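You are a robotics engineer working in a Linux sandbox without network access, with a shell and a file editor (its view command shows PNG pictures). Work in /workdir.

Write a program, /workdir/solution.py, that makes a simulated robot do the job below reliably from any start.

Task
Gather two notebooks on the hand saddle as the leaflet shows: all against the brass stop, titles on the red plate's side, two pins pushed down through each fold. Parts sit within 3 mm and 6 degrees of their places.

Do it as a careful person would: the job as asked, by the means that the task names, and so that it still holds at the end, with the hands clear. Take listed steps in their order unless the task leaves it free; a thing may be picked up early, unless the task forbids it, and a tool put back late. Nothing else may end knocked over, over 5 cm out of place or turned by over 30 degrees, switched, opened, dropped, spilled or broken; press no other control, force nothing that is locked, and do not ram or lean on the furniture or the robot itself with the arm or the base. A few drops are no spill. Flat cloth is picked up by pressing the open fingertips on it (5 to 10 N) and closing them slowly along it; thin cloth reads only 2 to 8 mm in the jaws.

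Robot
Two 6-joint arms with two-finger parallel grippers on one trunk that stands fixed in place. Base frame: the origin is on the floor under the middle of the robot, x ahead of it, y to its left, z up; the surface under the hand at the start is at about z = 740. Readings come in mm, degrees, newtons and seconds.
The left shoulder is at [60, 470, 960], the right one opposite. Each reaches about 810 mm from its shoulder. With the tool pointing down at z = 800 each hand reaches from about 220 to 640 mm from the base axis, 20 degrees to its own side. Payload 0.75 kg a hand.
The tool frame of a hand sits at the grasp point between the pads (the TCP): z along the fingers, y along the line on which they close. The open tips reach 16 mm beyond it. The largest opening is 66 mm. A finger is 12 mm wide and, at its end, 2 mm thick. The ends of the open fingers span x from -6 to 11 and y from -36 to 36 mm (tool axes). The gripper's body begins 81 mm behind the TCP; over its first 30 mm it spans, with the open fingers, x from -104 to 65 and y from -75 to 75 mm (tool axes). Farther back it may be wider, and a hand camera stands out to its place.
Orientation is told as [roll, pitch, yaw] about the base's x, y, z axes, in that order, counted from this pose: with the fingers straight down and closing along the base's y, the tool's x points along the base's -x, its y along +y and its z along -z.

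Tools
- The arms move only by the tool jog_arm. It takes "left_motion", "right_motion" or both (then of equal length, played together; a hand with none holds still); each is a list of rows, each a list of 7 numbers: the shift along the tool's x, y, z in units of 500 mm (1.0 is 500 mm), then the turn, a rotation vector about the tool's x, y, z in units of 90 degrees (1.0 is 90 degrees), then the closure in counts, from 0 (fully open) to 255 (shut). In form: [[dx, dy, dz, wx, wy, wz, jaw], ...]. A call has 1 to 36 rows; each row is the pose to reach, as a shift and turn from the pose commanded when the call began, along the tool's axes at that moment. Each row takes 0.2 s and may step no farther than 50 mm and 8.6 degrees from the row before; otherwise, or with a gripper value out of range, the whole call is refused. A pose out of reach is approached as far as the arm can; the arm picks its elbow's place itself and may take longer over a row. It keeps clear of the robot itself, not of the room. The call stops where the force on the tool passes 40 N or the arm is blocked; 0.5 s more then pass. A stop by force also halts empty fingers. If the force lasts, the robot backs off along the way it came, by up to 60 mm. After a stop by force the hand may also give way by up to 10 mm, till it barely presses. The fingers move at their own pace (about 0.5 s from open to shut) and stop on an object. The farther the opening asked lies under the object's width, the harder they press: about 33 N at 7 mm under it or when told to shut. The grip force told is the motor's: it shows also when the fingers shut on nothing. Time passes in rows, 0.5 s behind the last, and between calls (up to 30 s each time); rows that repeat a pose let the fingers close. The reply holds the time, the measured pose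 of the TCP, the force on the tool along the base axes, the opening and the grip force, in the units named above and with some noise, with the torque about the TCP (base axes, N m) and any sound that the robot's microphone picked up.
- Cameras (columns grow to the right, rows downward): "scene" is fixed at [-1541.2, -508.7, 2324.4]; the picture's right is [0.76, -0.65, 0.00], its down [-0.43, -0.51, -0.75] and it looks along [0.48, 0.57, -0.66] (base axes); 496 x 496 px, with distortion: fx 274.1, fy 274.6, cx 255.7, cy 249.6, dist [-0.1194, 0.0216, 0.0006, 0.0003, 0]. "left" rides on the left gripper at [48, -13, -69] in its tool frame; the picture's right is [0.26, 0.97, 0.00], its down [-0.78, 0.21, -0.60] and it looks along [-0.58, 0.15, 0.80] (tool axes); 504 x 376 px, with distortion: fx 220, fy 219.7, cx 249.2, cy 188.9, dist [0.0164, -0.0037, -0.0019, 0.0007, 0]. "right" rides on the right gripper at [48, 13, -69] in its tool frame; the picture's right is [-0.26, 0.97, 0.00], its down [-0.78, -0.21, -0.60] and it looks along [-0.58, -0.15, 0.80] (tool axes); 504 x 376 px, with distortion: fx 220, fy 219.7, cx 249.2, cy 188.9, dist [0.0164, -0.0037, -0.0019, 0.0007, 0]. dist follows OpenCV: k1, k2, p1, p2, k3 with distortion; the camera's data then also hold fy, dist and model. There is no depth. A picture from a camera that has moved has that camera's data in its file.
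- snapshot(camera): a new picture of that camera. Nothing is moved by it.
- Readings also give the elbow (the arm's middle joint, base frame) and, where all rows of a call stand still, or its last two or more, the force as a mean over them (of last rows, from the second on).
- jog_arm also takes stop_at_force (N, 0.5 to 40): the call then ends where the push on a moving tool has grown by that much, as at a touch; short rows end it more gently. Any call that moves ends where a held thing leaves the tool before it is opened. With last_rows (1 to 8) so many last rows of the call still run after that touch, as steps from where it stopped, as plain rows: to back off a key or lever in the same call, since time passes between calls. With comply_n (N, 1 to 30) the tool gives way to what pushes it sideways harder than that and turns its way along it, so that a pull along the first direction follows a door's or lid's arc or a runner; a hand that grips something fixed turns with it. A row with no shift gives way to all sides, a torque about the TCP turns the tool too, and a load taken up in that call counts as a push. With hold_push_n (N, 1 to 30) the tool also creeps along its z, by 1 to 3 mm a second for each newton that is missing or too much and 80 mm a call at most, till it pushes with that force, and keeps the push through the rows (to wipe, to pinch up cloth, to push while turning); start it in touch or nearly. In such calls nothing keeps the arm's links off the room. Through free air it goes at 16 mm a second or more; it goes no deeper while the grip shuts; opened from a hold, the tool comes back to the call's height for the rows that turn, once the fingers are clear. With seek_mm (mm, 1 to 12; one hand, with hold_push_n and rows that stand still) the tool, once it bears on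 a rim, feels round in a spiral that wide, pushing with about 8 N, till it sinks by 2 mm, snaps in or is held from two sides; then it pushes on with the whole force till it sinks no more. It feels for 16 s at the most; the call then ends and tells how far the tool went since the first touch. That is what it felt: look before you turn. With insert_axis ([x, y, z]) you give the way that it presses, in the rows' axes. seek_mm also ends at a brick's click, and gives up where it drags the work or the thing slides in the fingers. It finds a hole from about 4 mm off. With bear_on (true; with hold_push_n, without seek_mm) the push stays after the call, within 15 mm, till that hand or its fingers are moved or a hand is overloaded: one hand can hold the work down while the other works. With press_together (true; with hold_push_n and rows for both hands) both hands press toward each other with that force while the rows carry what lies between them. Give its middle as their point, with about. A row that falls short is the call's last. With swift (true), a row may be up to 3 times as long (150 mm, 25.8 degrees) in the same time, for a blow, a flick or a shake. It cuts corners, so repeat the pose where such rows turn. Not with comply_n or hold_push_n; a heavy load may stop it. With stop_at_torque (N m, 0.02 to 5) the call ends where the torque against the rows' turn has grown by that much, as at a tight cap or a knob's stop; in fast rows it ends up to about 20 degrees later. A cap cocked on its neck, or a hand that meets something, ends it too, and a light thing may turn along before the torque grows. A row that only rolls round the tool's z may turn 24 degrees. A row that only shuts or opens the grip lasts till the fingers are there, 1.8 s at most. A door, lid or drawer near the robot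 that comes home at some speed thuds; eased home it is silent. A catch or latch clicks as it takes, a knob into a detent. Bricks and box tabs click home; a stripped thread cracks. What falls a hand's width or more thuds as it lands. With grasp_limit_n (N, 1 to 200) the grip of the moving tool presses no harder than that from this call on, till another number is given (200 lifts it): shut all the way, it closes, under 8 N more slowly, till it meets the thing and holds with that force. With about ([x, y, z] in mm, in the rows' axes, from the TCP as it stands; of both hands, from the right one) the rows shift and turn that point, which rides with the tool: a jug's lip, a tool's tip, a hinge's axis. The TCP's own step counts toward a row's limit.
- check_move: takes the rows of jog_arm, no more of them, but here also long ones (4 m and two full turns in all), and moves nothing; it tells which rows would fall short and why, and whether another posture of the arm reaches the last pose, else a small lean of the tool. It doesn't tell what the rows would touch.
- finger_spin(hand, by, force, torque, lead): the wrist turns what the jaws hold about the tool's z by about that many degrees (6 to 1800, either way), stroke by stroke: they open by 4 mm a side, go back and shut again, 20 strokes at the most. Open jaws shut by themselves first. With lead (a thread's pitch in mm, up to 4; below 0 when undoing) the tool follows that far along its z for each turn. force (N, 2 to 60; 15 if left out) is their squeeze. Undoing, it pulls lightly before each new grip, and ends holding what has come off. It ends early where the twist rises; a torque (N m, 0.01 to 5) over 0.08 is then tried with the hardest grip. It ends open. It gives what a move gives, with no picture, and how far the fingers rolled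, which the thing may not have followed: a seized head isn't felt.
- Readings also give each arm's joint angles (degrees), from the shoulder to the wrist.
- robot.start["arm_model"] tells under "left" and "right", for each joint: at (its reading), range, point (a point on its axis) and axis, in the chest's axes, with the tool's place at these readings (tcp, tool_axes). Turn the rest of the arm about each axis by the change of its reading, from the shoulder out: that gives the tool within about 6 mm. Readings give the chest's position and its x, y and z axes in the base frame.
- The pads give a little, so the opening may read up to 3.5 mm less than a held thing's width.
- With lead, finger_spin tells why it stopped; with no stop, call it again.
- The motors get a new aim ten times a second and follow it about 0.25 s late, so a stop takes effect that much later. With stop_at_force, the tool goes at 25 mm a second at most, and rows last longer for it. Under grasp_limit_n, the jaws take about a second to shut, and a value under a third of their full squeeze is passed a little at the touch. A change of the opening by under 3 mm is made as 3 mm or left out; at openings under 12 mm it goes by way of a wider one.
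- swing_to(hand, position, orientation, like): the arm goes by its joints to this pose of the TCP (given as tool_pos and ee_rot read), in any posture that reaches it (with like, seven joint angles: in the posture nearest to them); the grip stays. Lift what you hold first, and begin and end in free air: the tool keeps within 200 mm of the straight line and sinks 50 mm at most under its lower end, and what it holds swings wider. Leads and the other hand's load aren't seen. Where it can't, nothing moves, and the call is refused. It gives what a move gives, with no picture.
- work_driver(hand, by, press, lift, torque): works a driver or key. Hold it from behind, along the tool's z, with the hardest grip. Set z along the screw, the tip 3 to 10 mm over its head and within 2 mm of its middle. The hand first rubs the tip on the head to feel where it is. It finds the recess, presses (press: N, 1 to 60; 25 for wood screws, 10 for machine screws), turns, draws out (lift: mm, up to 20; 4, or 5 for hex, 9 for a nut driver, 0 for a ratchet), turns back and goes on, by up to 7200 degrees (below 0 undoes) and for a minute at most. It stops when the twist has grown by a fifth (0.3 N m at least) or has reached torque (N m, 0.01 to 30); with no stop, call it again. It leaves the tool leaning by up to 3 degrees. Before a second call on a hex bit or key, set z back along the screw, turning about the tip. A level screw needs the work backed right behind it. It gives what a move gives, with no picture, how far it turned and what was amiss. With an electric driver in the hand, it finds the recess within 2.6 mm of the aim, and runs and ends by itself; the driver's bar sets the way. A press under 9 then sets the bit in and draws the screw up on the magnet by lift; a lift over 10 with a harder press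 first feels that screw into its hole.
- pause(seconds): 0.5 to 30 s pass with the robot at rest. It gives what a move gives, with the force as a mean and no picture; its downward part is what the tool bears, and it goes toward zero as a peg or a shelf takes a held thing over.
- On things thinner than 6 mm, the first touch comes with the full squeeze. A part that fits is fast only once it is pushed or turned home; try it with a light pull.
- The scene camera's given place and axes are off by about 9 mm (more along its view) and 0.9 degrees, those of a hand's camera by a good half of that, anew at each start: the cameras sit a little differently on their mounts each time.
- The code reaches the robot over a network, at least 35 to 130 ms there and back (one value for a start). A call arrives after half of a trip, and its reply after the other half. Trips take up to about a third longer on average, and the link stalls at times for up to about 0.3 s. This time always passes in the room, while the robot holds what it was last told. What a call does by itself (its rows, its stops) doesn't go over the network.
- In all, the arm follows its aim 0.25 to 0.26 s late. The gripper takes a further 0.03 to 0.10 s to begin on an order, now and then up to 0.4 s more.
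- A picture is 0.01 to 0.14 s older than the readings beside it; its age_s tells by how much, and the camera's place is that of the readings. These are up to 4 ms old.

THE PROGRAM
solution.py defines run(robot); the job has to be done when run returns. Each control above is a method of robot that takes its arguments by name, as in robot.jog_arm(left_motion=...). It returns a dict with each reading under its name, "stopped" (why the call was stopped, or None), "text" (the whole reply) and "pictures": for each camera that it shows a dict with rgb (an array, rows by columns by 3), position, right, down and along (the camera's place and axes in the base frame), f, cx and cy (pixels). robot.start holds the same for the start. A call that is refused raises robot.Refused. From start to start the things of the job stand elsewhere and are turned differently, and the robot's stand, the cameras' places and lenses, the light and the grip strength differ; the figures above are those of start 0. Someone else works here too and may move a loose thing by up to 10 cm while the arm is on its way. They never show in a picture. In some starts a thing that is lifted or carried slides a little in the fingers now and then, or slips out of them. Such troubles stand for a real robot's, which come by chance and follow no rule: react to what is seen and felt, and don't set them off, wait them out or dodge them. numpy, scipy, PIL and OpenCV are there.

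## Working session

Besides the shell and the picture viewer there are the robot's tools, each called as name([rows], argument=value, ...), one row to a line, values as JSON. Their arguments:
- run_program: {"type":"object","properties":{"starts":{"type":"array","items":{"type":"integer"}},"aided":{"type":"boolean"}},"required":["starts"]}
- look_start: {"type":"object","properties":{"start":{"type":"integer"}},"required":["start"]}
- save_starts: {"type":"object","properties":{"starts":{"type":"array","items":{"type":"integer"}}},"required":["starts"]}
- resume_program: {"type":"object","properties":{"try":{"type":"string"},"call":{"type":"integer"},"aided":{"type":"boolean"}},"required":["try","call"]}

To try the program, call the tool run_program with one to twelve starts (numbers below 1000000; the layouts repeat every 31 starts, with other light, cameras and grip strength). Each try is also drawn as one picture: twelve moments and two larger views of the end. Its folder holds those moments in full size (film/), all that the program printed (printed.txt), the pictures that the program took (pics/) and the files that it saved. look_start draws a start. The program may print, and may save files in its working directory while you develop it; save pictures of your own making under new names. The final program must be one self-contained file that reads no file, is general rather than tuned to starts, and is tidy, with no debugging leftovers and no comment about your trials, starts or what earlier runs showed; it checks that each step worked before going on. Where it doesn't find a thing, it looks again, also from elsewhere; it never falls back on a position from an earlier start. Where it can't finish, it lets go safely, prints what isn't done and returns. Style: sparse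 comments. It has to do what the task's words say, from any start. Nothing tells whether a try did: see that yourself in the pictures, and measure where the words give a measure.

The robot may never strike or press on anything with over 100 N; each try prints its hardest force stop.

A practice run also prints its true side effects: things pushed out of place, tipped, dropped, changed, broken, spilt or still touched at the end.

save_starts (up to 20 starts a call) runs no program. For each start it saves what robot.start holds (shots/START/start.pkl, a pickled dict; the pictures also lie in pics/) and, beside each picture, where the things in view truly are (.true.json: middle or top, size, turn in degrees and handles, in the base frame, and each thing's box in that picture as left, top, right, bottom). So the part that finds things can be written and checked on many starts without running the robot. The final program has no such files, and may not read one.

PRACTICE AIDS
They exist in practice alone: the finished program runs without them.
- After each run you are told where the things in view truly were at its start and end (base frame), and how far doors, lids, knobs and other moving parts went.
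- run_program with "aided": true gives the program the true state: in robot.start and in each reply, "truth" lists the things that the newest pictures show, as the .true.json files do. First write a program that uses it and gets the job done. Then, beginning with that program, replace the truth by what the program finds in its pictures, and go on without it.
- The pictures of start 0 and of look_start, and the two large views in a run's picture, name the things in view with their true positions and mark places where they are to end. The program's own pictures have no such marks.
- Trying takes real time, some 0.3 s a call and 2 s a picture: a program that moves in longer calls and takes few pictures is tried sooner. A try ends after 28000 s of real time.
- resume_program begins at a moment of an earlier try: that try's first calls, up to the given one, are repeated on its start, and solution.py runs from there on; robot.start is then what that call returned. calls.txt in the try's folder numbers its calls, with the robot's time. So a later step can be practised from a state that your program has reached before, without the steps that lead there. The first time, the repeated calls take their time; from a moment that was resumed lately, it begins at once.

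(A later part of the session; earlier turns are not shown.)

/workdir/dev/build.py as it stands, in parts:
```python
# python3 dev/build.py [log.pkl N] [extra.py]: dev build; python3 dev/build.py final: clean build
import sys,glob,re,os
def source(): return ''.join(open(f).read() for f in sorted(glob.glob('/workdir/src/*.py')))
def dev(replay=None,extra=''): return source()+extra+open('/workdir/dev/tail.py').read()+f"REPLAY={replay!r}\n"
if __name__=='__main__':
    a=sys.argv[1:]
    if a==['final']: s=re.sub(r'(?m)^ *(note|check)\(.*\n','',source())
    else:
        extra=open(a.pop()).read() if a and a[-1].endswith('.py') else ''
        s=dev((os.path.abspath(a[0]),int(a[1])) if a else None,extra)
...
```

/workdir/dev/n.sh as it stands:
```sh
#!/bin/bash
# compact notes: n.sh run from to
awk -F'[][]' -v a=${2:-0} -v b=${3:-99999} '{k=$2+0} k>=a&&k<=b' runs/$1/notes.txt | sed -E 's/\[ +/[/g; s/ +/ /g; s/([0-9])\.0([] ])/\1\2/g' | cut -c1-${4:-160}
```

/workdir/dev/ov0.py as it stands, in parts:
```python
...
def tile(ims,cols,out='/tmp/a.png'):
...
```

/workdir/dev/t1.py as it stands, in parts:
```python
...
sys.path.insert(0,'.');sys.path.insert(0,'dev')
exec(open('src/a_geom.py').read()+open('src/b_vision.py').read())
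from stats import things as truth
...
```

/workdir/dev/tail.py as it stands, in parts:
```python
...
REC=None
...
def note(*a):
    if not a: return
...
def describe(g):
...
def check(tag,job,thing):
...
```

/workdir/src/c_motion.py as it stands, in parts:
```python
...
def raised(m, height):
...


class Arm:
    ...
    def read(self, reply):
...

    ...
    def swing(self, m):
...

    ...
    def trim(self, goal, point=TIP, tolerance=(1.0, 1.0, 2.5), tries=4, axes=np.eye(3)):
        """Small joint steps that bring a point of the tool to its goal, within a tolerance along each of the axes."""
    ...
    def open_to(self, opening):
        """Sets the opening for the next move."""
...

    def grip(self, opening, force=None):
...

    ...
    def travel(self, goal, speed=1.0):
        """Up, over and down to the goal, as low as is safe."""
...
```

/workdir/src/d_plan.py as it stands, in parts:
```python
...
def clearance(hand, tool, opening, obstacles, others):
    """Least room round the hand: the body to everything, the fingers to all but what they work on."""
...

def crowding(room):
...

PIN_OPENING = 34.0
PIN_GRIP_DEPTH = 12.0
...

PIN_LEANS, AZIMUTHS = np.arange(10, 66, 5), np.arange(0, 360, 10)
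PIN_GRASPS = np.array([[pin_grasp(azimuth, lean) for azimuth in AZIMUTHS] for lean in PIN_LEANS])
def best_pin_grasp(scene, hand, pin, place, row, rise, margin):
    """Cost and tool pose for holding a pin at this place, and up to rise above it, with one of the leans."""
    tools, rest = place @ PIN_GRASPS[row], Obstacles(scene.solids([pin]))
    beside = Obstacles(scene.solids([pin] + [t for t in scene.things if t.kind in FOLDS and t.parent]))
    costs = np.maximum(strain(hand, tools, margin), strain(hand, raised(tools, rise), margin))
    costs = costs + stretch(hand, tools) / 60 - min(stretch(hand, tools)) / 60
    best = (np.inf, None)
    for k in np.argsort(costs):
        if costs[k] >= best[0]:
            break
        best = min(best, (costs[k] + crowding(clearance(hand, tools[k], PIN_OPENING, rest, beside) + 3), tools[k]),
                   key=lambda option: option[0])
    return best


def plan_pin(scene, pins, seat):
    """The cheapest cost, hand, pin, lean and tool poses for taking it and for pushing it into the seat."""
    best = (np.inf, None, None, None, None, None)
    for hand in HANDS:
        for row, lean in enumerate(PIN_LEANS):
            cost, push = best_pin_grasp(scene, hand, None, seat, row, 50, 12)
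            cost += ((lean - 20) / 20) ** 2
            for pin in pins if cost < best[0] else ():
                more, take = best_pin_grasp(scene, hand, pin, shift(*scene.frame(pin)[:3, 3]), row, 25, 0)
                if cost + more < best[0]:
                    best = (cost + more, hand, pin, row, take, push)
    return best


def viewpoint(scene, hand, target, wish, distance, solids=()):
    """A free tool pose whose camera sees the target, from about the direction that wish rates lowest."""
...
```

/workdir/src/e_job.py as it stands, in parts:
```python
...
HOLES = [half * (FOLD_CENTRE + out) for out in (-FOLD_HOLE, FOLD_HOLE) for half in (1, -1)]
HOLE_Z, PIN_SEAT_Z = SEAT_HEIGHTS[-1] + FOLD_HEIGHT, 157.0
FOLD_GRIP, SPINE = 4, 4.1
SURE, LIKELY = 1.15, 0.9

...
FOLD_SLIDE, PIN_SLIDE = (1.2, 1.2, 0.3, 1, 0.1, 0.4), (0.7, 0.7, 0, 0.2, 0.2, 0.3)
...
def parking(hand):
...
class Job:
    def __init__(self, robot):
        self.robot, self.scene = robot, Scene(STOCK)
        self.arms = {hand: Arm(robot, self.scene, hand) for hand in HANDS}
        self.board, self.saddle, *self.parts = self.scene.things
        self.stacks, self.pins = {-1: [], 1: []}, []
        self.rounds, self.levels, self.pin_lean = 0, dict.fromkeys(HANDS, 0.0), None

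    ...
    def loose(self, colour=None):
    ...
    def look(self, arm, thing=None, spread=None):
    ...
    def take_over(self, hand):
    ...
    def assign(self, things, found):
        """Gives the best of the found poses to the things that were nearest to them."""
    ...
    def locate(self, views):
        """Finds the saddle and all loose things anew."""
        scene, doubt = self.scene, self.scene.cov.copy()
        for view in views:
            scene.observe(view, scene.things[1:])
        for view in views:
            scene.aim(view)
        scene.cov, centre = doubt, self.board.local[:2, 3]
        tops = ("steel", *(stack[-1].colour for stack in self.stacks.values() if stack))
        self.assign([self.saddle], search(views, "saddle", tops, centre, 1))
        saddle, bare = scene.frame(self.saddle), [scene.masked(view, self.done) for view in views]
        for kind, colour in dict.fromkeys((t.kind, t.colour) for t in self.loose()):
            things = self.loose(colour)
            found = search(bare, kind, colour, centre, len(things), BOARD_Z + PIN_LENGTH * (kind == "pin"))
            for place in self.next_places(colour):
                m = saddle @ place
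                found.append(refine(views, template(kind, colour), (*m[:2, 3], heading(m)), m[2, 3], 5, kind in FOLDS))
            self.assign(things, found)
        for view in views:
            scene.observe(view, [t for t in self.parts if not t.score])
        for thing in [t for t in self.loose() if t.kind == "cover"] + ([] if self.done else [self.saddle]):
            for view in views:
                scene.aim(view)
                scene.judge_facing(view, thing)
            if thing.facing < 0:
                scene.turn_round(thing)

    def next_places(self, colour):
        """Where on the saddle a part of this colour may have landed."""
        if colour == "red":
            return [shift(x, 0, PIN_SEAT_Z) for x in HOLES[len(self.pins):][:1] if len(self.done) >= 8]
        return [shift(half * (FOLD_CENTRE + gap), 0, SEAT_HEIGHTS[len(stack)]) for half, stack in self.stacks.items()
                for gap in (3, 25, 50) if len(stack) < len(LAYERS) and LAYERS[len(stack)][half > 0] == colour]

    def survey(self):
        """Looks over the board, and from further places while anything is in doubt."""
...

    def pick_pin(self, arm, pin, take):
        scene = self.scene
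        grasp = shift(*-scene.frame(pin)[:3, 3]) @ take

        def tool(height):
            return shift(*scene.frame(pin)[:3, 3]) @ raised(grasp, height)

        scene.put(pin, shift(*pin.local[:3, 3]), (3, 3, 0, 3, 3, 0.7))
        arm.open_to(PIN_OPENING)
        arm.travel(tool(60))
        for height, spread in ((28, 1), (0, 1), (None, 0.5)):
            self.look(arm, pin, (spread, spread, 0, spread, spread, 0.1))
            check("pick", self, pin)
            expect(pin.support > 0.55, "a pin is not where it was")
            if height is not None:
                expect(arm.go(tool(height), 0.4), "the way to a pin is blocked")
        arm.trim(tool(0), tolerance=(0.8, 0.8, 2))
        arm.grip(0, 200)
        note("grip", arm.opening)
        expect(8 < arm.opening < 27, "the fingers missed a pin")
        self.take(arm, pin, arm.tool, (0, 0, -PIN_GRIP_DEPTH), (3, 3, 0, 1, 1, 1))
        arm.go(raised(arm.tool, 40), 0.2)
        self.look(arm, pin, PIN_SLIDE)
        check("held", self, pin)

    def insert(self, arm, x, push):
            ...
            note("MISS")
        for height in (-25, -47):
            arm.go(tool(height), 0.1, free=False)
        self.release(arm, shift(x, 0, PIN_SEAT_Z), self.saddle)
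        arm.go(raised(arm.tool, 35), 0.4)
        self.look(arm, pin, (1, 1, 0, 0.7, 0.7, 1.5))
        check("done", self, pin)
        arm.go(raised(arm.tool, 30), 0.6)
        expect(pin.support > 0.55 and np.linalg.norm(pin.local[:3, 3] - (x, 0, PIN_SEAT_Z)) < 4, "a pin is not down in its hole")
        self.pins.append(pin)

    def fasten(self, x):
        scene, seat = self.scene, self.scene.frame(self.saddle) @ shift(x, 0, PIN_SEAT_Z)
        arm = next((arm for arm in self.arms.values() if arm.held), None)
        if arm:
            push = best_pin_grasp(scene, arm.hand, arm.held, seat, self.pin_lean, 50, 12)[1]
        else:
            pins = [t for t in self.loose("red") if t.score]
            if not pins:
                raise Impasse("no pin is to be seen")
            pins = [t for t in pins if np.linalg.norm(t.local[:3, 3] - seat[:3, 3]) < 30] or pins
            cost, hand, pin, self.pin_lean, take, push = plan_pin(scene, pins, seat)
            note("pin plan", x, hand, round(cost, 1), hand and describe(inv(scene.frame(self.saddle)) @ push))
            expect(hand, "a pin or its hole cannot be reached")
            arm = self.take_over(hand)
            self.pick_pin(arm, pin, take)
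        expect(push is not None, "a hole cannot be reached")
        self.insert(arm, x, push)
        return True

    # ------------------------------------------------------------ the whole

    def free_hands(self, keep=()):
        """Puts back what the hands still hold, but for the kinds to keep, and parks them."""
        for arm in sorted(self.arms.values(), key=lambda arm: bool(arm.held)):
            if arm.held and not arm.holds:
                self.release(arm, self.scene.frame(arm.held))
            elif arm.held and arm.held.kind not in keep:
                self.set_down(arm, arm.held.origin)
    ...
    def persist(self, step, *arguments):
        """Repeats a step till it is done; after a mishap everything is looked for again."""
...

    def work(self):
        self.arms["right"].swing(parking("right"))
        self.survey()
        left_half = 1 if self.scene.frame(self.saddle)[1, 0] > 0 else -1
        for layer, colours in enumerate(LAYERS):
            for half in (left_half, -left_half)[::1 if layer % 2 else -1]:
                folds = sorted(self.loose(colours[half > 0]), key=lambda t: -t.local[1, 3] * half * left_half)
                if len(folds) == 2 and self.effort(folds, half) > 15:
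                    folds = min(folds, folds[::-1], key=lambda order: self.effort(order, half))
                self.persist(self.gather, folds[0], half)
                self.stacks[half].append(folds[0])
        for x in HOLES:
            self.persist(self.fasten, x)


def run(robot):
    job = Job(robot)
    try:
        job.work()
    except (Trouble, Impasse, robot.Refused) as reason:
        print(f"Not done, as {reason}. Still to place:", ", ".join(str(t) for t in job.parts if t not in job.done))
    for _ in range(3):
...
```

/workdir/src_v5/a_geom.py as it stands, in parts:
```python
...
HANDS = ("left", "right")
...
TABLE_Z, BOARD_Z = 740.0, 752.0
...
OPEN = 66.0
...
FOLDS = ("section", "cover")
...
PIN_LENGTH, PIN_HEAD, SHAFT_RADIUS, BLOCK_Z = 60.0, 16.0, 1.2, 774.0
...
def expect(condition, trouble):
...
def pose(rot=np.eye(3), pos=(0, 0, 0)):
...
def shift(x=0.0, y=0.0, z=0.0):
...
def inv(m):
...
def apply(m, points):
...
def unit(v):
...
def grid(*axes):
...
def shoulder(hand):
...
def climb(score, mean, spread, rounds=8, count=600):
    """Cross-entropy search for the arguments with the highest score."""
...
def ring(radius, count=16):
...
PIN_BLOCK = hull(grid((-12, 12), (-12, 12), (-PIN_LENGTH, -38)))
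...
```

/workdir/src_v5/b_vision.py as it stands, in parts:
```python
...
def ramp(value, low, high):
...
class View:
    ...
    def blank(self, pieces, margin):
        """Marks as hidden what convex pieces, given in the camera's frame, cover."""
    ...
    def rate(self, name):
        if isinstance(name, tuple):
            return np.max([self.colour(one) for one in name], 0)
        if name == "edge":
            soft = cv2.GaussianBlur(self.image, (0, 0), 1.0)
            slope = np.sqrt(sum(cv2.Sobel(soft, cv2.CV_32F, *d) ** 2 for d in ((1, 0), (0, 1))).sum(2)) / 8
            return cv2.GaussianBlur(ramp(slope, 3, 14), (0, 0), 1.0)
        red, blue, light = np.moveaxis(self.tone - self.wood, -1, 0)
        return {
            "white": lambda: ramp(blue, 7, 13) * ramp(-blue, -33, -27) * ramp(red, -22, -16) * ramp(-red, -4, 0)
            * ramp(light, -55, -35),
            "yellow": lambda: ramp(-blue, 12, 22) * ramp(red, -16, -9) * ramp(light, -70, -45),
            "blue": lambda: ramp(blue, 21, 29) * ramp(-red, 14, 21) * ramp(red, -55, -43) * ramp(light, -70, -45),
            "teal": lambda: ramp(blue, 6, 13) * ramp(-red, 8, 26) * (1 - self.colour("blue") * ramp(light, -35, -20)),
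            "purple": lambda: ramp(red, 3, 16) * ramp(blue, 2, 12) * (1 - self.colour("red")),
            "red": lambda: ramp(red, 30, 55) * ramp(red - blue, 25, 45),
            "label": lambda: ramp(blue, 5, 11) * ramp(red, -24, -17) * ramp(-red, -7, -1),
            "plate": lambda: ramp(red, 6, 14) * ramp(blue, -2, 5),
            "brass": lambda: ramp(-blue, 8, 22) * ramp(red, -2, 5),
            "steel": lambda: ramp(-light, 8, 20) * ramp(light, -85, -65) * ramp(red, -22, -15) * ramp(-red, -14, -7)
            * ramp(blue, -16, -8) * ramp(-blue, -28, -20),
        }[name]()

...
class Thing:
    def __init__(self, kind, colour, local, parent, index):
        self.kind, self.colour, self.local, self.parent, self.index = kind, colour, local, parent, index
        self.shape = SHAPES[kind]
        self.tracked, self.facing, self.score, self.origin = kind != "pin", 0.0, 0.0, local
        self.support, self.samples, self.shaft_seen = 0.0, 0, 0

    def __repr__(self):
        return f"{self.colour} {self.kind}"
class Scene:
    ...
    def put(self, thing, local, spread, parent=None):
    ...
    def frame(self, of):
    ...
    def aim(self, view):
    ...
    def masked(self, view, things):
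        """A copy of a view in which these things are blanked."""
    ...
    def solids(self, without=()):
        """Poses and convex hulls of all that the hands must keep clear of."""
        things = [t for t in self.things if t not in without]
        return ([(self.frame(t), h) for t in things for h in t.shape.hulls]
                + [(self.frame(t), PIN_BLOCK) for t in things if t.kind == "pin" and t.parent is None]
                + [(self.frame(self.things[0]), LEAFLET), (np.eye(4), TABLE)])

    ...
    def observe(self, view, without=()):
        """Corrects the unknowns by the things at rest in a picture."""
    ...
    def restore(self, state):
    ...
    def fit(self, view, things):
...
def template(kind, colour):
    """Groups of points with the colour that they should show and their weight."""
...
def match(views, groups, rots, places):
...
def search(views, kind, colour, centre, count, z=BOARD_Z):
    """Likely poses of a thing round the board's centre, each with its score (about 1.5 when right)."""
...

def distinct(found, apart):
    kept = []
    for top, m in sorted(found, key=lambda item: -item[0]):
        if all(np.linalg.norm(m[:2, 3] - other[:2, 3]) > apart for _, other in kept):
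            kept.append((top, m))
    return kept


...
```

```bash
cd /workdir && python3 - <<'EOF'
def rep(a,b,new):
    global s
    i=s.index(a); j=s.index(b,i); s=s[:i]+new+s[j:]
p='src/b_vision.py'; s=open(p).read()
s=s.replace('''        self.support, self.samples, self.shaft_seen = 0.0, 0, 0
''','''        self.support, self.samples, self.shaft_seen = 0.0, 0, 0
        self.block, self.stray = None, False
''')
s=s.replace('''[(self.frame(t), PIN_BLOCK) for t in things if t.kind == "pin" and t.parent is None]''','''[(t.block, PIN_BLOCK) for t in self.things if t.block is not None]''')
s=s.replace('''def distinct(found''','''def stray_heads(views, centre, count):
    """Scores and poses of pin heads at any height."""
    groups, found = template("pin", "red"), []
    for z in np.arange(TABLE_Z + 14, BOARD_Z + 215, 14):
        for top, m in distinct(search(views, "pin", "red", centre, count, z), 18):
            if top > 0.5:
                place, top = climb(lambda tries: match(views, groups, np.eye(3)[None], tries), m[:3, 3], np.full(3, 5.0), 5, 150)
                found.append((top, shift(*place)))
    return found


def pin_poses(views, head):
    """The likeliest poses of a pin whose head is at about this place."""
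    shaft = grid([0], [0], np.linspace(3 - PIN_LENGTH, -PIN_HEAD - 4, 10))
    groups = [(points + (0, 0, PIN_HEAD / 2), colour, weight) for points, colour, weight in (
        (np.concatenate([np.c_[ring(5, 6), np.full(6, z)] for z in (-1.5, 1.5 - PIN_HEAD)]), "red", 1.5),
        (np.concatenate([np.c_[ring(11, 6), np.full(6, z)] for z in (3, -3 - PIN_HEAD)]), "red", -1),
        (shaft, "line", 1.5))]

    def frames(tries):
        return Rotation.from_euler("ZY", tries[:, 3:], degrees=True).as_matrix(), tries[:, :3]

    def score(tries):
        return match(views, groups, *frames(tries))

    ways = grid(np.arange(0, 360, 4), np.arange(3, 92, 4))
    head = climb(lambda tries: score(np.c_[tries, np.zeros((len(tries), 2))]), head, np.full(3, 4.0), 6, 300)[0]
    tries = np.c_[np.tile(head, (len(ways), 1)), ways]
    merit, axes, poses = score(tries), frames(tries)[0][:, :, 2], []
    for _ in range(4):
        first = merit.argmax()
        merit[axes @ axes[first] > 0.9] = -9
        best, top = climb(score, tries[first], (1.5, 1.5, 1.5, 3, 3), 7, 300)
        poses.append((top, pose(frames(best[None])[0][0], best[:3]) @ shift(z=PIN_HEAD / 2)))
    return sorted(poses, key=lambda item: -item[0])


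def distinct(found''')
s=s.replace('''        red, blue, light = np.moveaxis(self.tone - self.wood, -1, 0)
''','''        if name == "line":
            soft = cv2.GaussianBlur(self.image, (0, 0), 0.8)
            return ramp(np.linalg.norm(soft - cv2.medianBlur(self.image.astype(np.uint8), 13), axis=2), 6, 36)
        red, blue, light = np.moveaxis(self.tone - self.wood, -1, 0)
''')
open(p,'w').write(s)

p='src/d_plan.py'; s=open(p).read()
s=s.replace("np.arange(10, 66, 5), np.arange(0, 360, 10)","np.arange(10, 86, 5), np.arange(0, 360, 10)")
s=s.replace('''        best = min(best, (costs[k] + crowding(clearance(hand, tools[k], PIN_OPENING, rest, beside) + 3), tools[k]),
                   key=lambda option: option[0])
''','''        room = clearance(hand, raised(tools[k], 3 * (place[2, 2] < 0.5)), PIN_OPENING, rest, beside) + 3
        best = min(best, (costs[k] + crowding(room), tools[k]), key=lambda option: option[0])
''')
s=s.replace('''def plan_pin(scene''','''def pin_frame(scene, pin):
    """A pin's pose; one that stands in its block counts as upright."""
    return scene.frame(pin) if pin.stray else shift(*scene.frame(pin)[:3, 3])


def plan_pin(scene''').replace("shift(*scene.frame(pin)[:3, 3]), row, 25, 0)","pin_frame(scene, pin), row, 25, 0)")
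s=s.replace("PIN_OPENING = 34.0","PIN_OPENING = 30.0")
open(p,'w').write(s)

p='src/e_job.py'; s=open(p).read()
s=s.replace("self.stacks, self.pins = {-1: [], 1: []}, []","self.stacks, self.pins, self.holes = {-1: [], 1: []}, [], list(HOLES)")
s=s.replace('''            self.assign(things, found)
        for view in views:
            scene.observe(view, [t for t in self.parts if not t.score])''','''            self.assign(things, found)
        self.sort_pins(bare)
        for view in views:
            scene.observe(view, [t for t in self.parts if not t.score])''')
s=s.replace('''    def next_places(self, colour):
        """Where on the saddle a part of this colour may have landed."""
        if colour == "red":
            return [shift(x, 0, PIN_SEAT_Z) for x in HOLES[len(self.pins):][:1] if len(self.done) >= 8]
''','''    def sort_pins(self, views):
        """Tells the pins that stand in their blocks from those that have strayed, and looks for these."""
        scene, pins = self.scene, self.loose("red")
        for pin in pins:
            pin.stray = pin.score < LIKELY + 0.1
            pin.block = pin.block if pin.stray else pin.local
        strays = [pin for pin in pins if pin.stray]
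        if strays and self.pin_lean is not None:
            views = [scene.masked(view, [pin for pin in pins if not pin.stray]) for view in views]
            for view in views:
                view.blank([apply(inv(view.camera) @ scene.frame(self.saddle), PLATE)], 3)
            self.assign(strays, stray_heads(views, self.board.local[:2, 3], len(strays)))

    def next_places(self, colour):
        """Where on the saddle a fold of this colour may have landed."""
''')
s=s.replace("m[2, 3], 5, kind in FOLDS))","m[2, 3], 5, True))")
s=s.replace('''        grasp = shift(*-scene.frame(pin)[:3, 3]) @ take

        def tool(height):
            return shift(*scene.frame(pin)[:3, 3]) @ raised(grasp, height)

        scene.put(pin, shift(*pin.local[:3, 3]), (3, 3, 0, 3, 3, 0.7))
''','''        grasp = inv(pin_frame(scene, pin)) @ take

        def tool(height):
            return raised(pin_frame(scene, pin) @ grasp, height)

        scene.put(pin, pin_frame(scene, pin), (3, 3, 0, 3, 3, 2 if pin.stray else 0.7))
''')
s=s.replace("(spread, spread, 0, spread, spread, 0.1))","(spread, spread, 0, spread, spread, spread if pin.stray else 0.1))")
s=s.replace("arm.trim(tool(0), tolerance=(0.8, 0.8, 2))","arm.trim(tool(-1.5 * pin.stray), tolerance=(0.8, 0.8, 1 if pin.stray else 2))")
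s=s.replace('''    def pick_pin(self''','''    def inspect(self, pin):
        """Finds out from close by how a stray pin lies."""
        scene, head, views = self.scene, apply(self.scene.frame(pin), (0, 0, -PIN_HEAD / 2)), []
        arm = self.take_over(min(HANDS, key=lambda hand: np.linalg.norm(head - shoulder(hand))))
        arm.open_to(OPEN)
        for _ in range(2):
            taken = [unit(view.camera[:3, 3] - head) for view in views]
            post = viewpoint(scene, arm.hand, head, lambda d: 6 * (1 - d[:, 2]) + sum(60 * np.maximum(d @ t - 0.75, 0) for t in taken),
                             150, scene.solids([pin]))
            expect(post is not None, "a fallen pin cannot be looked at")
            arm.travel(post)
            views.append(self.look(arm))
        for view in views:
            scene.aim(view)
        before, results = scene.state(), []
        for top, m in pin_poses(views, head):
            scene.restore(before)
            scene.put(pin, m, (3, 3, 0, 1.5, 1.5, 1.5))
            for view in views:
                scene.fit(view, [pin])
                top += pin.support
            results.append((top, scene.state()))
        top, state = max(results, key=lambda result: result[0])
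        scene.restore(state)
        note("inspect", [round(r[0], 1) for r in results], scene.frame(pin)[:3, 3], scene.frame(pin)[:3, 2] * 10)
        check("stray", self, pin)
        expect(top > 2.5, "a fallen pin is not to be made out")

    def pick_pin(self''')
rep("    def fasten(self","    # ------------------------------------------------------------ the whole",'''    def fasten(self):
        """Sets a pin into the first open hole; a stray pin goes first, into the hole that suits it."""
        scene = self.scene
        seats = {x: scene.frame(self.saddle) @ shift(x, 0, PIN_SEAT_Z) for x in self.holes}
        arm = next((arm for arm in self.arms.values() if arm.held), None)
        if arm:
            push = best_pin_grasp(scene, arm.hand, arm.held, seats[self.holes[0]], self.pin_lean, 50, 12)[1]
            expect(push is not None, "a hole cannot be reached")
        else:
            pins = [t for t in self.loose("red") if t.score]
            expect(pins, "no pin is to be seen")
            strays = [t for t in pins if t.stray][:1]
            for pin in strays:
                self.inspect(pin)
                for x, seat in seats.items():
                    if np.linalg.norm(scene.frame(pin)[:3, 3] - seat[:3, 3]) < 3:
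                        return self.pinned(pin, x)
            plans = {x: plan_pin(scene, strays or pins, seats[x]) for x in (self.holes if strays else self.holes[:1])}
            self.holes.sort(key=lambda x: plans[x][0] if x in plans else np.inf)
            cost, hand, pin, lean, take, push = plans[self.holes[0]]
            note("pin plan", self.holes[0], hand, round(cost, 1), hand and describe(inv(scene.frame(self.saddle)) @ push))
            expect(hand, "a pin or its hole cannot be reached")
            arm, self.pin_lean = self.take_over(hand), lean
            self.pick_pin(arm, pin, take)
        return self.pinned(self.insert(arm, self.holes[0], push), self.holes[0])

    def pinned(self, pin, x):
        self.scene.put(pin, shift(x, 0, PIN_SEAT_Z), (1, 1, 0, 0.5, 0.5, 0.5), self.saddle)
        self.pins.append(pin)
        self.holes = [other for other in HOLES if other in self.holes and other != x]
        return True

''')
s=s.replace('''"a pin is not down in its hole")
        self.pins.append(pin)''','''"a pin is not down in its hole")
        return pin''')
s=s.replace('''        for x in HOLES:
            self.persist(self.fasten, x)''','''        while self.holes:
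            self.persist(self.fasten)''')
s=s.replace("SURE, LIKELY =","PLATE = grid((-146, -48), (-56, -40), (12.6, 14))\nSURE, LIKELY =")
open(p,'w').write(s)
open('dev/g9.py','w').write('''
def work(self):
    self.arms["right"].swing(parking("right")); self.survey(); scene=self.scene
    for k,(x,y,h) in enumerate(DROPS):
      try:
        seats=[scene.frame(self.saddle)@shift(a,0,PIN_SEAT_Z) for a in HOLES]
        pins=[t for t in self.loose('red') if t.score]; strays=[t for t in pins if t.stray][:1]
        for pin in strays: self.inspect(pin)
        j=min(range(4),key=lambda j:plan_pin(scene,strays,seats[j])[0]) if strays else k%4
        cost,hand,pin,lean,take,push=plan_pin(scene,strays or pins,seats[j]); note('plan',bool(strays),hand,cost,lean)
        if not hand: self.pins.append(strays[0]); continue
        arm,self.pin_lean=self.take_over(hand),lean; self.pick_pin(arm,pin,take)
        arm.travel(raised(pose(pos=scene.frame(self.saddle)[:3,:3]@(x,y,0))@push,h)); self.look(arm,pin,np.multiply(PIN_SLIDE,2)); check('over',self,pin)
        arm.grip(30); arm.held=None; scene.put(pin,scene.frame(pin),np.ones(6))
      except Trouble as e: note('T',e)
      self.free_hands(); self.survey(); REC.snapshot(camera='scene')
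      note('pins',[(t.stray,t.local[:3,3].round().tolist()) for t in self.loose('red') if t.stray],[(x['centre'],x['tilt']) for x in REC.truth if 'pin' in x['name'] and x['tilt']>10])
    raise EndOfLog
Job.work=work
DROPS=[(0,1,50),(0,-1,50),(0,-90,80),(0,2,70),(0,-3,45)]
''')
EOF
python3 dev/build.py dev/g9.py
```

```text
(no output)
```

run_program(starts=[0], aided=true)

```text
start 0: the program ran to its end; ended at 285 s after 169 calls; force stops 0; side effects: none; picture: runs/033_start0/film.png
truly, at the start (base frame, mm): gathering saddle middle [511.0, 14.0, 824.0], turned -89.0 degrees; white folded section middle [342.0, 332.0, 795.0], turned -89.0 degrees; white folded section middle [601.0, -355.0, 795.0], turned -39.0 degrees; yellow folded section middle [341.0, -108.0, 795.0], turned 42.0 degrees; yellow folded section middle [594.0, 333.0, 795.0], turned 75.0 degrees; blue folded section middle [447.0, 303.0, 795.0], turned -89.0 degrees; blue folded section middle [350.0, -308.0, 795.0], turned -89.0 degrees; teal folded cover middle [344.0, 162.0, 795.0], turned -89.0 degrees; purple folded cover middle [455.0, -277.0, 795.0], turned -89.0 degrees; red register pin middle [324.0, 35.0, 782.0], turned -89.0 degrees; red register pin middle [325.0, -15.0, 782.0], turned -89.0 degrees; red register pin middle [379.0, 36.0, 782.0], turned -89.0 degrees; red register pin middle [380.0, -14.0, 782.0], turned -89.0 degrees; gathering board middle [451.0, 13.0, 757.0], turned -89.0 degrees
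truly, at the end (base frame, mm): gathering saddle middle [511.0, 14.0, 824.0], turned -89.0 degrees; white folded section middle [342.0, 332.0, 795.0], turned -89.0 degrees; white folded section middle [601.0, -355.0, 795.0], turned -39.0 degrees; yellow folded section middle [341.0, -108.0, 795.0], turned 42.0 degrees; yellow folded section middle [594.0, 333.0, 795.0], turned 75.0 degrees; blue folded section middle [447.0, 303.0, 795.0], turned -89.0 degrees; blue folded section middle [350.0, -308.0, 795.0], turned -89.0 degrees; teal folded cover middle [344.0, 162.0, 795.0], turned -89.0 degrees; purple folded cover middle [455.0, -277.0, 795.0], turned -89.0 degrees; red register pin middle [715.0, -7.0, 746.0], turned -175.0 degrees; red register pin middle [379.0, 36.0, 782.0], turned -89.0 degrees; red register pin middle [380.0, -14.0, 782.0], turned -89.0 degrees; address label middle [519.0, 705.0, 816.0], turned -90.0 degrees
GOOD 0 bad white[-321 -163   43]a0 white[371  84  43]a50 yellow[ 119 -172   43]a49 yellow[-318   89   43]a16
```

```bash
cd /workdir && dev/n.sh 033_start0 0 9999 200 | grep -v -E ' pick | odd |facing' | sed -E 's/ survey .*\] \[(.*)\]/ SV \1/; s/SV ([0-9.]+, ){9}/SV /' | head -60
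```

```text
[19] SV 1.5, 1.4, 1.5, 1.5
[19] plan False right 0.25687116756316186 3
[26] grip 11.5
[28] held red sup0.83/18 S0.76/63 est[25.2 -186.1 68.9] rpy[4.3 -3 89.8] true[25.7 -186.5 69] y1 t3 F[0.8 1.2 -4.2] o11.5
[30] over red sup0.94/18 S0.96/160 est[39.3 5.2 185.4] rpy[4.7 -3.2 70] true[41.1 3.3 186] y-19 t4 F[8.9 8.9 1.8] o11.5
[51] SV 1.5, 1.4, 1.5, 1.5
[52] pins [(True, [706.0, 8.0, 757])] [([715.0, -7.0, 746], 87)]
[52] T a fallen pin cannot be looked at
[70] SV 1.3, 1.4, 1.3, 1.3
[71] pins [(True, [707.0, 9.0, 756]), (True, [645.0, 80.0, 832])] []
[71] T a fallen pin cannot be looked at
[89] SV 1.5, 1.5, 1.5, 1.5
[90] pins [(True, [704.0, 9.0, 760])] [([715.0, -7.0, 746], 87)]
[94] inspect [3.7, 3.7, 2.5, 3.2] [700.8 9.1 756] [-5.8 2.5 7.8]
[94] stray red sup0.67/18 S0.87/106 est[8.5 210.1 -19.4] rpy[-0.6 39 64.9] true[24.6 203.6 -6] y-86 t87
[94] plan True None inf None
[94] plan False right 0.25 4
[106] grip 11.5
[108] held red sup0.90/21 S0.75/101 est[-25.6 -187.7 70.3] rpy[3.1 -2.8 89.7] true[-25.3 -188.6 70] y-1 t3 F[0.3 2.4 -4.7] o11.5
[110] over red sup1.00/20 S0.97/150 est[40 2.6 172] rpy[3.9 -2.9 70.1] true[41 1.3 172] y-21 t4 F[-0.1 0.3 2.4] o11.5
[131] SV 0.0, 1.5, 1.5, 1.5
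[149] SV 0.0, 1.5, 1.5, 1.5
[167] SV 0.0, 1.5, 1.6, 1.6
[168] pins [(True, [509.0, -33.0, 953])] [([715.0, -7.0, 746], 87)]
[169] cpu 78
```

```bash
cd /workdir
python3 dev/build.py
```

```text
(no output)
```

run_program(starts=[2,3,4,6,10,11], aided=true)

```text
start 2: the program ran to its end; ended at 597 s after 375 calls; force stops 0; side effects: none; picture: runs/034_start2/film.png
truly, at the start (base frame, mm): gathering saddle middle [522.0, 53.0, 824.0], turned -85.0 degrees; white folded section middle [330.0, 357.0, 795.0], turned -85.0 degrees; white folded section middle [591.0, -233.0, 795.0], turned -85.0 degrees; yellow folded section middle [370.0, -111.0, 795.0], turned -85.0 degrees; yellow folded section middle [526.0, 378.0, 795.0], turned 88.0 degrees; blue folded section middle [437.0, 336.0, 795.0], turned -85.0 degrees; blue folded section middle [409.0, -350.0, 795.0], turned 95.0 degrees; teal folded cover middle [351.0, 164.0, 795.0], turned -179.0 degrees; purple folded cover middle [496.0, -216.0, 795.0], turned -99.0 degrees; red register pin middle [334.0, 60.0, 782.0], turned -85.0 degrees; red register pin middle [338.0, 11.0, 782.0], turned -85.0 degrees; red register pin middle [389.0, 65.0, 782.0], turned -85.0 degrees; red register pin middle [393.0, 15.0, 782.0], turned -85.0 degrees; gathering board middle [462.0, 47.0, 757.0], turned -85.0 degrees
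truly, at the end (base frame, mm): gathering saddle middle [522.0, 52.0, 824.0], turned -85.0 degrees; white folded section middle [515.0, 127.0, 836.0], turned -85.0 degrees; white folded section middle [528.0, -22.0, 836.0], turned -85.0 degrees; yellow folded section middle [528.0, -21.0, 840.0], turned -85.0 degrees; yellow folded section middle [515.0, 127.0, 840.0], turned -85.0 degrees; blue folded section middle [515.0, 127.0, 844.0], turned -85.0 degrees; blue folded section middle [528.0, -21.0, 844.0], turned 95.0 degrees; teal folded cover middle [515.0, 127.0, 848.0], turned -85.0 degrees; purple folded cover middle [528.0, -21.0, 848.0], turned -85.0 degrees; red register pin middle [519.0, 91.0, 879.0], turned -61.0 degrees; red register pin middle [532.0, -56.0, 879.0], turned -95.0 degrees; red register pin middle [526.0, 13.0, 879.0], turned -79.0 degrees; red register pin middle [513.0, 161.0, 879.0], turned -69.0 degrees; address label middle [519.0, 705.0, 816.0], turned -90.0 degrees
truly, parts that move: brown mailer right inner wall turns from 90 (shut) to 0 (open) degrees: -0 at the start, -0 to -0 on the way, -0 at the end
GOOD 12 bad

start 3: the program ran to its end; ended at 1431 s after 877 calls; force stops 0; side effects: none; picture: runs/034_start3/film.png
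truly, at the start (base frame, mm): gathering saddle middle [505.0, -41.0, 824.0], turned -92.0 degrees; white folded section middle [343.0, 345.0, 795.0], turned -83.0 degrees; white folded section middle [609.0, -333.0, 788.0], turned 114.0 degrees; yellow folded section middle [357.0, -183.0, 795.0], turned -20.0 degrees; yellow folded section middle [615.0, 313.0, 788.0], turned -77.0 degrees; blue folded section middle [470.0, 301.0, 795.0], turned 59.0 degrees; blue folded section middle [331.0, -356.0, 795.0], turned -92.0 degrees; teal folded cover middle [371.0, 89.0, 795.0], turned 69.0 degrees; purple folded cover middle [437.0, -329.0, 795.0], turned -92.0 degrees; red register pin middle [320.0, -12.0, 782.0], turned -92.0 degrees; red register pin middle [318.0, -62.0, 782.0], turned -92.0 degrees; red register pin middle [375.0, -14.0, 782.0], turned -92.0 degrees; red register pin middle [373.0, -64.0, 782.0], turned -92.0 degrees; gathering board middle [445.0, -40.0, 757.0], turned -92.0 degrees
truly, at the end (base frame, mm): gathering saddle middle [505.0, -41.0, 824.0], turned -92.0 degrees; white folded section middle [507.0, 33.0, 836.0], turned -92.0 degrees; white folded section middle [503.0, -116.0, 836.0], turned 88.0 degrees; yellow folded section middle [273.0, -173.0, 766.0], turned -22.0 degrees; yellow folded section middle [507.0, 33.0, 840.0], turned -92.0 degrees; blue folded section middle [470.0, 301.0, 795.0], turned 59.0 degrees; blue folded section middle [331.0, -356.0, 795.0], turned -92.0 degrees; teal folded cover middle [371.0, 89.0, 795.0], turned 69.0 degrees; purple folded cover middle [437.0, -329.0, 795.0], turned -92.0 degrees; red register pin middle [320.0, -12.0, 782.0], turned -92.0 degrees; red register pin middle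 [318.0, -59.0, 782.0], turned -96.0 degrees; red register pin middle [375.0, -14.0, 782.0], turned -92.0 degrees; red register pin middle [373.0, -64.0, 782.0], turned -100.0 degrees; brown mailer right inner wall middle [404.0, 694.0, 741.0], turned to -0.0 degrees (shut 90.0, open 0.0)
truly, parts that move: brown mailer right inner wall turns from 90 (shut) to 0 (open) degrees: -0 at the start, -0 to -0 on the way, -0 at the end; brown mailer right wall top turns from 90 (shut) to 0 (open) degrees: -0 at the start, -0 to -0 on the way, -0 at the end
Not done, as the yellow section is not where it was. Still to place: yellow section, blue section, blue section, teal cover, purple cover, red pin, red pin, red pin, red pin
GOOD 3 bad yellow[ 140 -227   14]a103 blue[-341  -47   43]a29 blue[ 321 -163   43]a0 teal[-125 -138   43]a161

start 4: the program ran to its end; ended at 584 s after 383 calls; force stops 0; side effects: none; picture: runs/034_start4/film.png
truly, at the start (base frame, mm): gathering saddle middle [497.0, -80.0, 824.0], turned -85.0 degrees; white folded section middle [342.0, 315.0, 795.0], turned -90.0 degrees; white folded section middle [615.0, -347.0, 794.0], turned 178.0 degrees; yellow folded section middle [325.0, -162.0, 795.0], turned -135.0 degrees; yellow folded section middle [595.0, 343.0, 795.0], turned 49.0 degrees; blue folded section middle [448.0, 335.0, 795.0], turned 113.0 degrees; blue folded section middle [340.0, -325.0, 795.0], turned -90.0 degrees; teal folded cover middle [370.0, 141.0, 795.0], turned -90.0 degrees; purple folded cover middle [461.0, -340.0, 795.0], turned -74.0 degrees; red register pin middle [320.0, 19.0, 782.0], turned -90.0 degrees; red register pin middle [320.0, -31.0, 782.0], turned -90.0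 degrees; red register pin middle [375.0, 19.0, 782.0], turned -90.0 degrees; red register pin middle [375.0, -31.0, 782.0], turned -90.0 degrees; gathering board middle [446.0, -5.0, 757.0], turned -90.0 degrees
truly, at the end (base frame, mm): gathering saddle middle [497.0, -80.0, 824.0], turned -85.0 degrees; white folded section middle [342.0, 315.0, 795.0], turned -90.0 degrees; white folded section middle [690.0, -296.0, 756.0], turned 59.0 degrees; yellow folded section middle [325.0, -162.0, 795.0], turned -135.0 degrees; yellow folded section middle [595.0, 343.0, 795.0], turned 49.0 degrees; blue folded section middle [448.0, 335.0, 795.0], turned 113.0 degrees; blue folded section middle [340.0, -325.0, 795.0], turned -90.0 degrees; teal folded cover middle [370.0, 141.0, 795.0], turned -90.0 degrees; purple folded cover middle [461.0, -340.0, 795.0], turned -74.0 degrees; red register pin middle [320.0, 19.0, 782.0], turned -90.0 degrees; red register pin middle [320.0, -31.0, 782.0], turned -90.0 degrees; red register pin middle [375.0, 19.0, 782.0], turned -90.0 degrees; red register pin middle [375.0, -31.0, 782.0], turned -90.0 degrees; address label middle [519.0, 705.0, 816.0], turned -90.0 degrees
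Not done, as the white section cannot be reached. Still to place: white section, white section, yellow section, yellow section, blue section, blue section, teal cover, purple cover, red pin, red pin, red pin, red pin
GOOD 0 bad white[-407 -120   43]a5 white[232 173   4]a110 yellow[  67 -178   43]a50 yellow[-413  134   43]a46

start 6: the program ran to its end; ended at 619 s after 377 calls; force stops 0; side effects: none; picture: runs/034_start6/film.png
truly, at the start (base frame, mm): gathering saddle middle [599.0, 48.0, 824.0], turned -102.0 degrees; white folded section middle [416.0, 346.0, 795.0], turned -91.0 degrees; white folded section middle [633.0, -271.0, 795.0], turned -124.0 degrees; yellow folded section middle [402.0, -69.0, 795.0], turned 169.0 degrees; yellow folded section middle [628.0, 352.0, 795.0], turned -86.0 degrees; blue folded section middle [520.0, 315.0, 795.0], turned -91.0 degrees; blue folded section middle [427.0, -329.0, 795.0], turned -96.0 degrees; teal folded cover middle [405.0, 125.0, 795.0], turned -14.0 degrees; purple folded cover middle [515.0, -265.0, 795.0], turned -91.0 degrees; red register pin middle [392.0, 50.0, 782.0], turned -90.0 degrees; red register pin middle [391.0, 0.0, 782.0], turned -90.0 degrees; red register pin middle [447.0, 49.0, 782.0], turned -90.0 degrees; red register pin middle [446.0, -1.0, 782.0], turned -90.0 degrees; gathering board middle [518.0, 25.0, 757.0], turned -91.0 degrees
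truly, at the end (base frame, mm): gathering saddle middle [599.0, 48.0, 824.0], turned -102.0 degrees; white folded section middle [560.0, 241.0, 805.0], turned 39.0 degrees; white folded section middle [583.0, -25.0, 836.0], turned -102.0 degrees; yellow folded section middle [402.0, -69.0, 795.0], turned 169.0 degrees; yellow folded section middle [631.0, 360.0, 795.0], turned -84.0 degrees; blue folded section middle [520.0, 318.0, 795.0], turned -91.0 degrees; blue folded section middle [427.0, -329.0, 795.0], turned -96.0 degrees; teal folded cover middle [405.0, 125.0, 795.0], turned -14.0 degrees; purple folded cover middle [515.0, -265.0, 795.0], turned -91.0 degrees; red register pin middle [392.0, 50.0, 782.0], turned -90.0 degrees; red register pin middle [391.0, 0.0, 782.0], turned -90.0 degrees; red register pin middle [447.0, 49.0, 782.0], turned -90.0 degrees; red register pin middle [446.0, -1.0, 782.0], turned -90.0 degrees
truly, parts that move: brown mailer right inner wall turns from 90 (shut) to 0 (open) degrees: -0 at the start, -0 to -0 on the way, -0 at the end
Not done, as the white section is not where it was. Still to place: white section, yellow section, yellow section, blue section, blue section, teal cover, purple cover, red pin, red pin, red pin, red pin
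GOOD 1 bad white[-181  -78   53]a44 yellow[ 155 -168   43]a89 yellow[-312  -34   43]a18 blue[-248 -133   43]a11

start 10: the program ran to its end; ended at 630 s after 401 calls; force stops 0; side effects: none; picture: runs/034_start10/film.png
truly, at the start (base frame, mm): gathering saddle middle [549.0, 0.0, 824.0], turned -91.0 degrees; white folded section middle [376.0, 323.0, 795.0], turned -108.0 degrees; white folded section middle [634.0, -295.0, 788.0], turned -85.0 degrees; yellow folded section middle [370.0, -143.0, 795.0], turned 23.0 degrees; yellow folded section middle [641.0, 350.0, 795.0], turned -137.0 degrees; blue folded section middle [500.0, 311.0, 795.0], turned -75.0 degrees; blue folded section middle [371.0, -352.0, 795.0], turned -96.0 degrees; teal folded cover middle [400.0, 135.0, 795.0], turned 43.0 degrees; purple folded cover middle [482.0, -288.0, 795.0], turned -91.0 degrees; red register pin middle [364.0, 29.0, 782.0], turned -91.0 degrees; red register pin middle [363.0, -21.0, 782.0], turned -91.0 degrees; red register pin middle [419.0, 27.0, 782.0], turned -91.0 degrees; red register pin middle [418.0, -23.0, 782.0], turned -91.0 degrees; gathering board middle [489.0, 2.0, 757.0], turned -91.0 degrees
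truly, at the end (base frame, mm): gathering saddle middle [549.0, 0.0, 824.0], turned -91.0 degrees; white folded section middle [376.0, 323.0, 795.0], turned -108.0 degrees; white folded section middle [745.0, -315.0, 756.0], turned -111.0 degrees; yellow folded section middle [370.0, -143.0, 795.0], turned 23.0 degrees; yellow folded section middle [641.0, 350.0, 795.0], turned -137.0 degrees; blue folded section middle [500.0, 311.0, 795.0], turned -75.0 degrees; blue folded section middle [371.0, -352.0, 795.0], turned -96.0 degrees; teal folded cover middle [400.0, 135.0, 795.0], turned 43.0 degrees; purple folded cover middle [482.0, -288.0, 795.0], turned -91.0 degrees; red register pin middle [364.0, 29.0, 782.0], turned -91.0 degrees; red register pin middle [363.0, -21.0, 782.0], turned -91.0 degrees; red register pin middle [419.0, 27.0, 782.0], turned -91.0 degrees; red register pin middle [418.0, -23.0, 782.0], turned -91.0 degrees; address label middle [569.0, 655.0, 816.0], turned -90.0 degrees
Not done, as the white section cannot be reached. Still to place: white section, white section, yellow section, yellow section, blue section, blue section, teal cover, purple cover, red pin, red pin, red pin, red pin
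GOOD 0 bad white[-320 -179   43]a17 white[312 201   4]a110 yellow[ 146 -176   43]a66 yellow[-352   86   43]a46

start 11: the program ran to its end; ended at 420 s after 271 calls; force stops 0; side effects: cover teal is still touched; picture: runs/034_start11/film.png
truly, at the start (base frame, mm): gathering saddle middle [559.0, 39.0, 824.0], turned 72.0 degrees; white folded section middle [346.0, 364.0, 795.0], turned -91.0 degrees; white folded section middle [565.0, -273.0, 795.0], turned 78.0 degrees; yellow folded section middle [340.0, -106.0, 795.0], turned -91.0 degrees; yellow folded section middle [565.0, 309.0, 795.0], turned 126.0 degrees; blue folded section middle [450.0, 333.0, 795.0], turned -91.0 degrees; blue folded section middle [322.0, -315.0, 795.0], turned -119.0 degrees; teal folded cover middle [334.0, 205.0, 795.0], turned 102.0 degrees; purple folded cover middle [456.0, -251.0, 795.0], turned 86.0 degrees; red register pin middle [321.0, 68.0, 782.0], turned -91.0 degrees; red register pin middle [321.0, 18.0, 782.0], turned -91.0 degrees; red register pin middle [376.0, 67.0, 782.0], turned -91.0 degrees; red register pin middle [376.0, 17.0, 782.0], turned -91.0 degrees; gathering board middle [447.0, 43.0, 757.0], turned -91.0 degrees
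truly, at the end (base frame, mm): gathering saddle middle [559.0, 39.0, 824.0], turned 72.0 degrees; white folded section middle [582.0, 110.0, 836.0], turned -108.0 degrees; white folded section middle [536.0, -31.0, 836.0], turned 72.0 degrees; yellow folded section middle [536.0, -31.0, 840.0], turned -108.0 degrees; yellow folded section middle [582.0, 111.0, 840.0], turned 72.0 degrees; blue folded section middle [582.0, 110.0, 844.0], turned -108.0 degrees; blue folded section middle [536.0, -32.0, 844.0], turned -108.0 degrees; teal folded cover middle [345.0, -107.0, 953.0], turned -90.0 degrees; purple folded cover middle [582.0, 110.0, 848.0], turned 72.0 degrees; red register pin middle [321.0, 68.0, 782.0], turned -91.0 degrees; red register pin middle [321.0, 18.0, 782.0], turned -91.0 degrees; red register pin middle [376.0, 67.0, 782.0], turned -91.0 degrees; red register pin middle [376.0, 17.0, 782.0], turned -91.0 degrees; gathering board middle [447.0, 43.0, 757.0], turned -91.0 degrees; address label middle [519.0, 705.0, 816.0], turned -90.0 degrees
truly, parts that move: brown mailer right inner wall turns from 90 (shut) to 0 (open) degrees: -0 at the start, -0 to -0 on the way, -0 at the end
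Not done, as row 1 steps farther than a row can; nothing moved. Still to place: teal cover, red pin, red pin, red pin, red pin
The hands are not clear yet, as row 1 steps farther than a row can; nothing moved.
The hands are not clear yet, as row 1 steps farther than a row can; nothing moved.
The hands are not clear yet, as row 1 steps farther than a row can; nothing moved.
GOOD 4 bad teal[-205  158  201]a162 red[-46 235  30]a3 red[-94 220  30]a3 red[-30 183  30]a3
```

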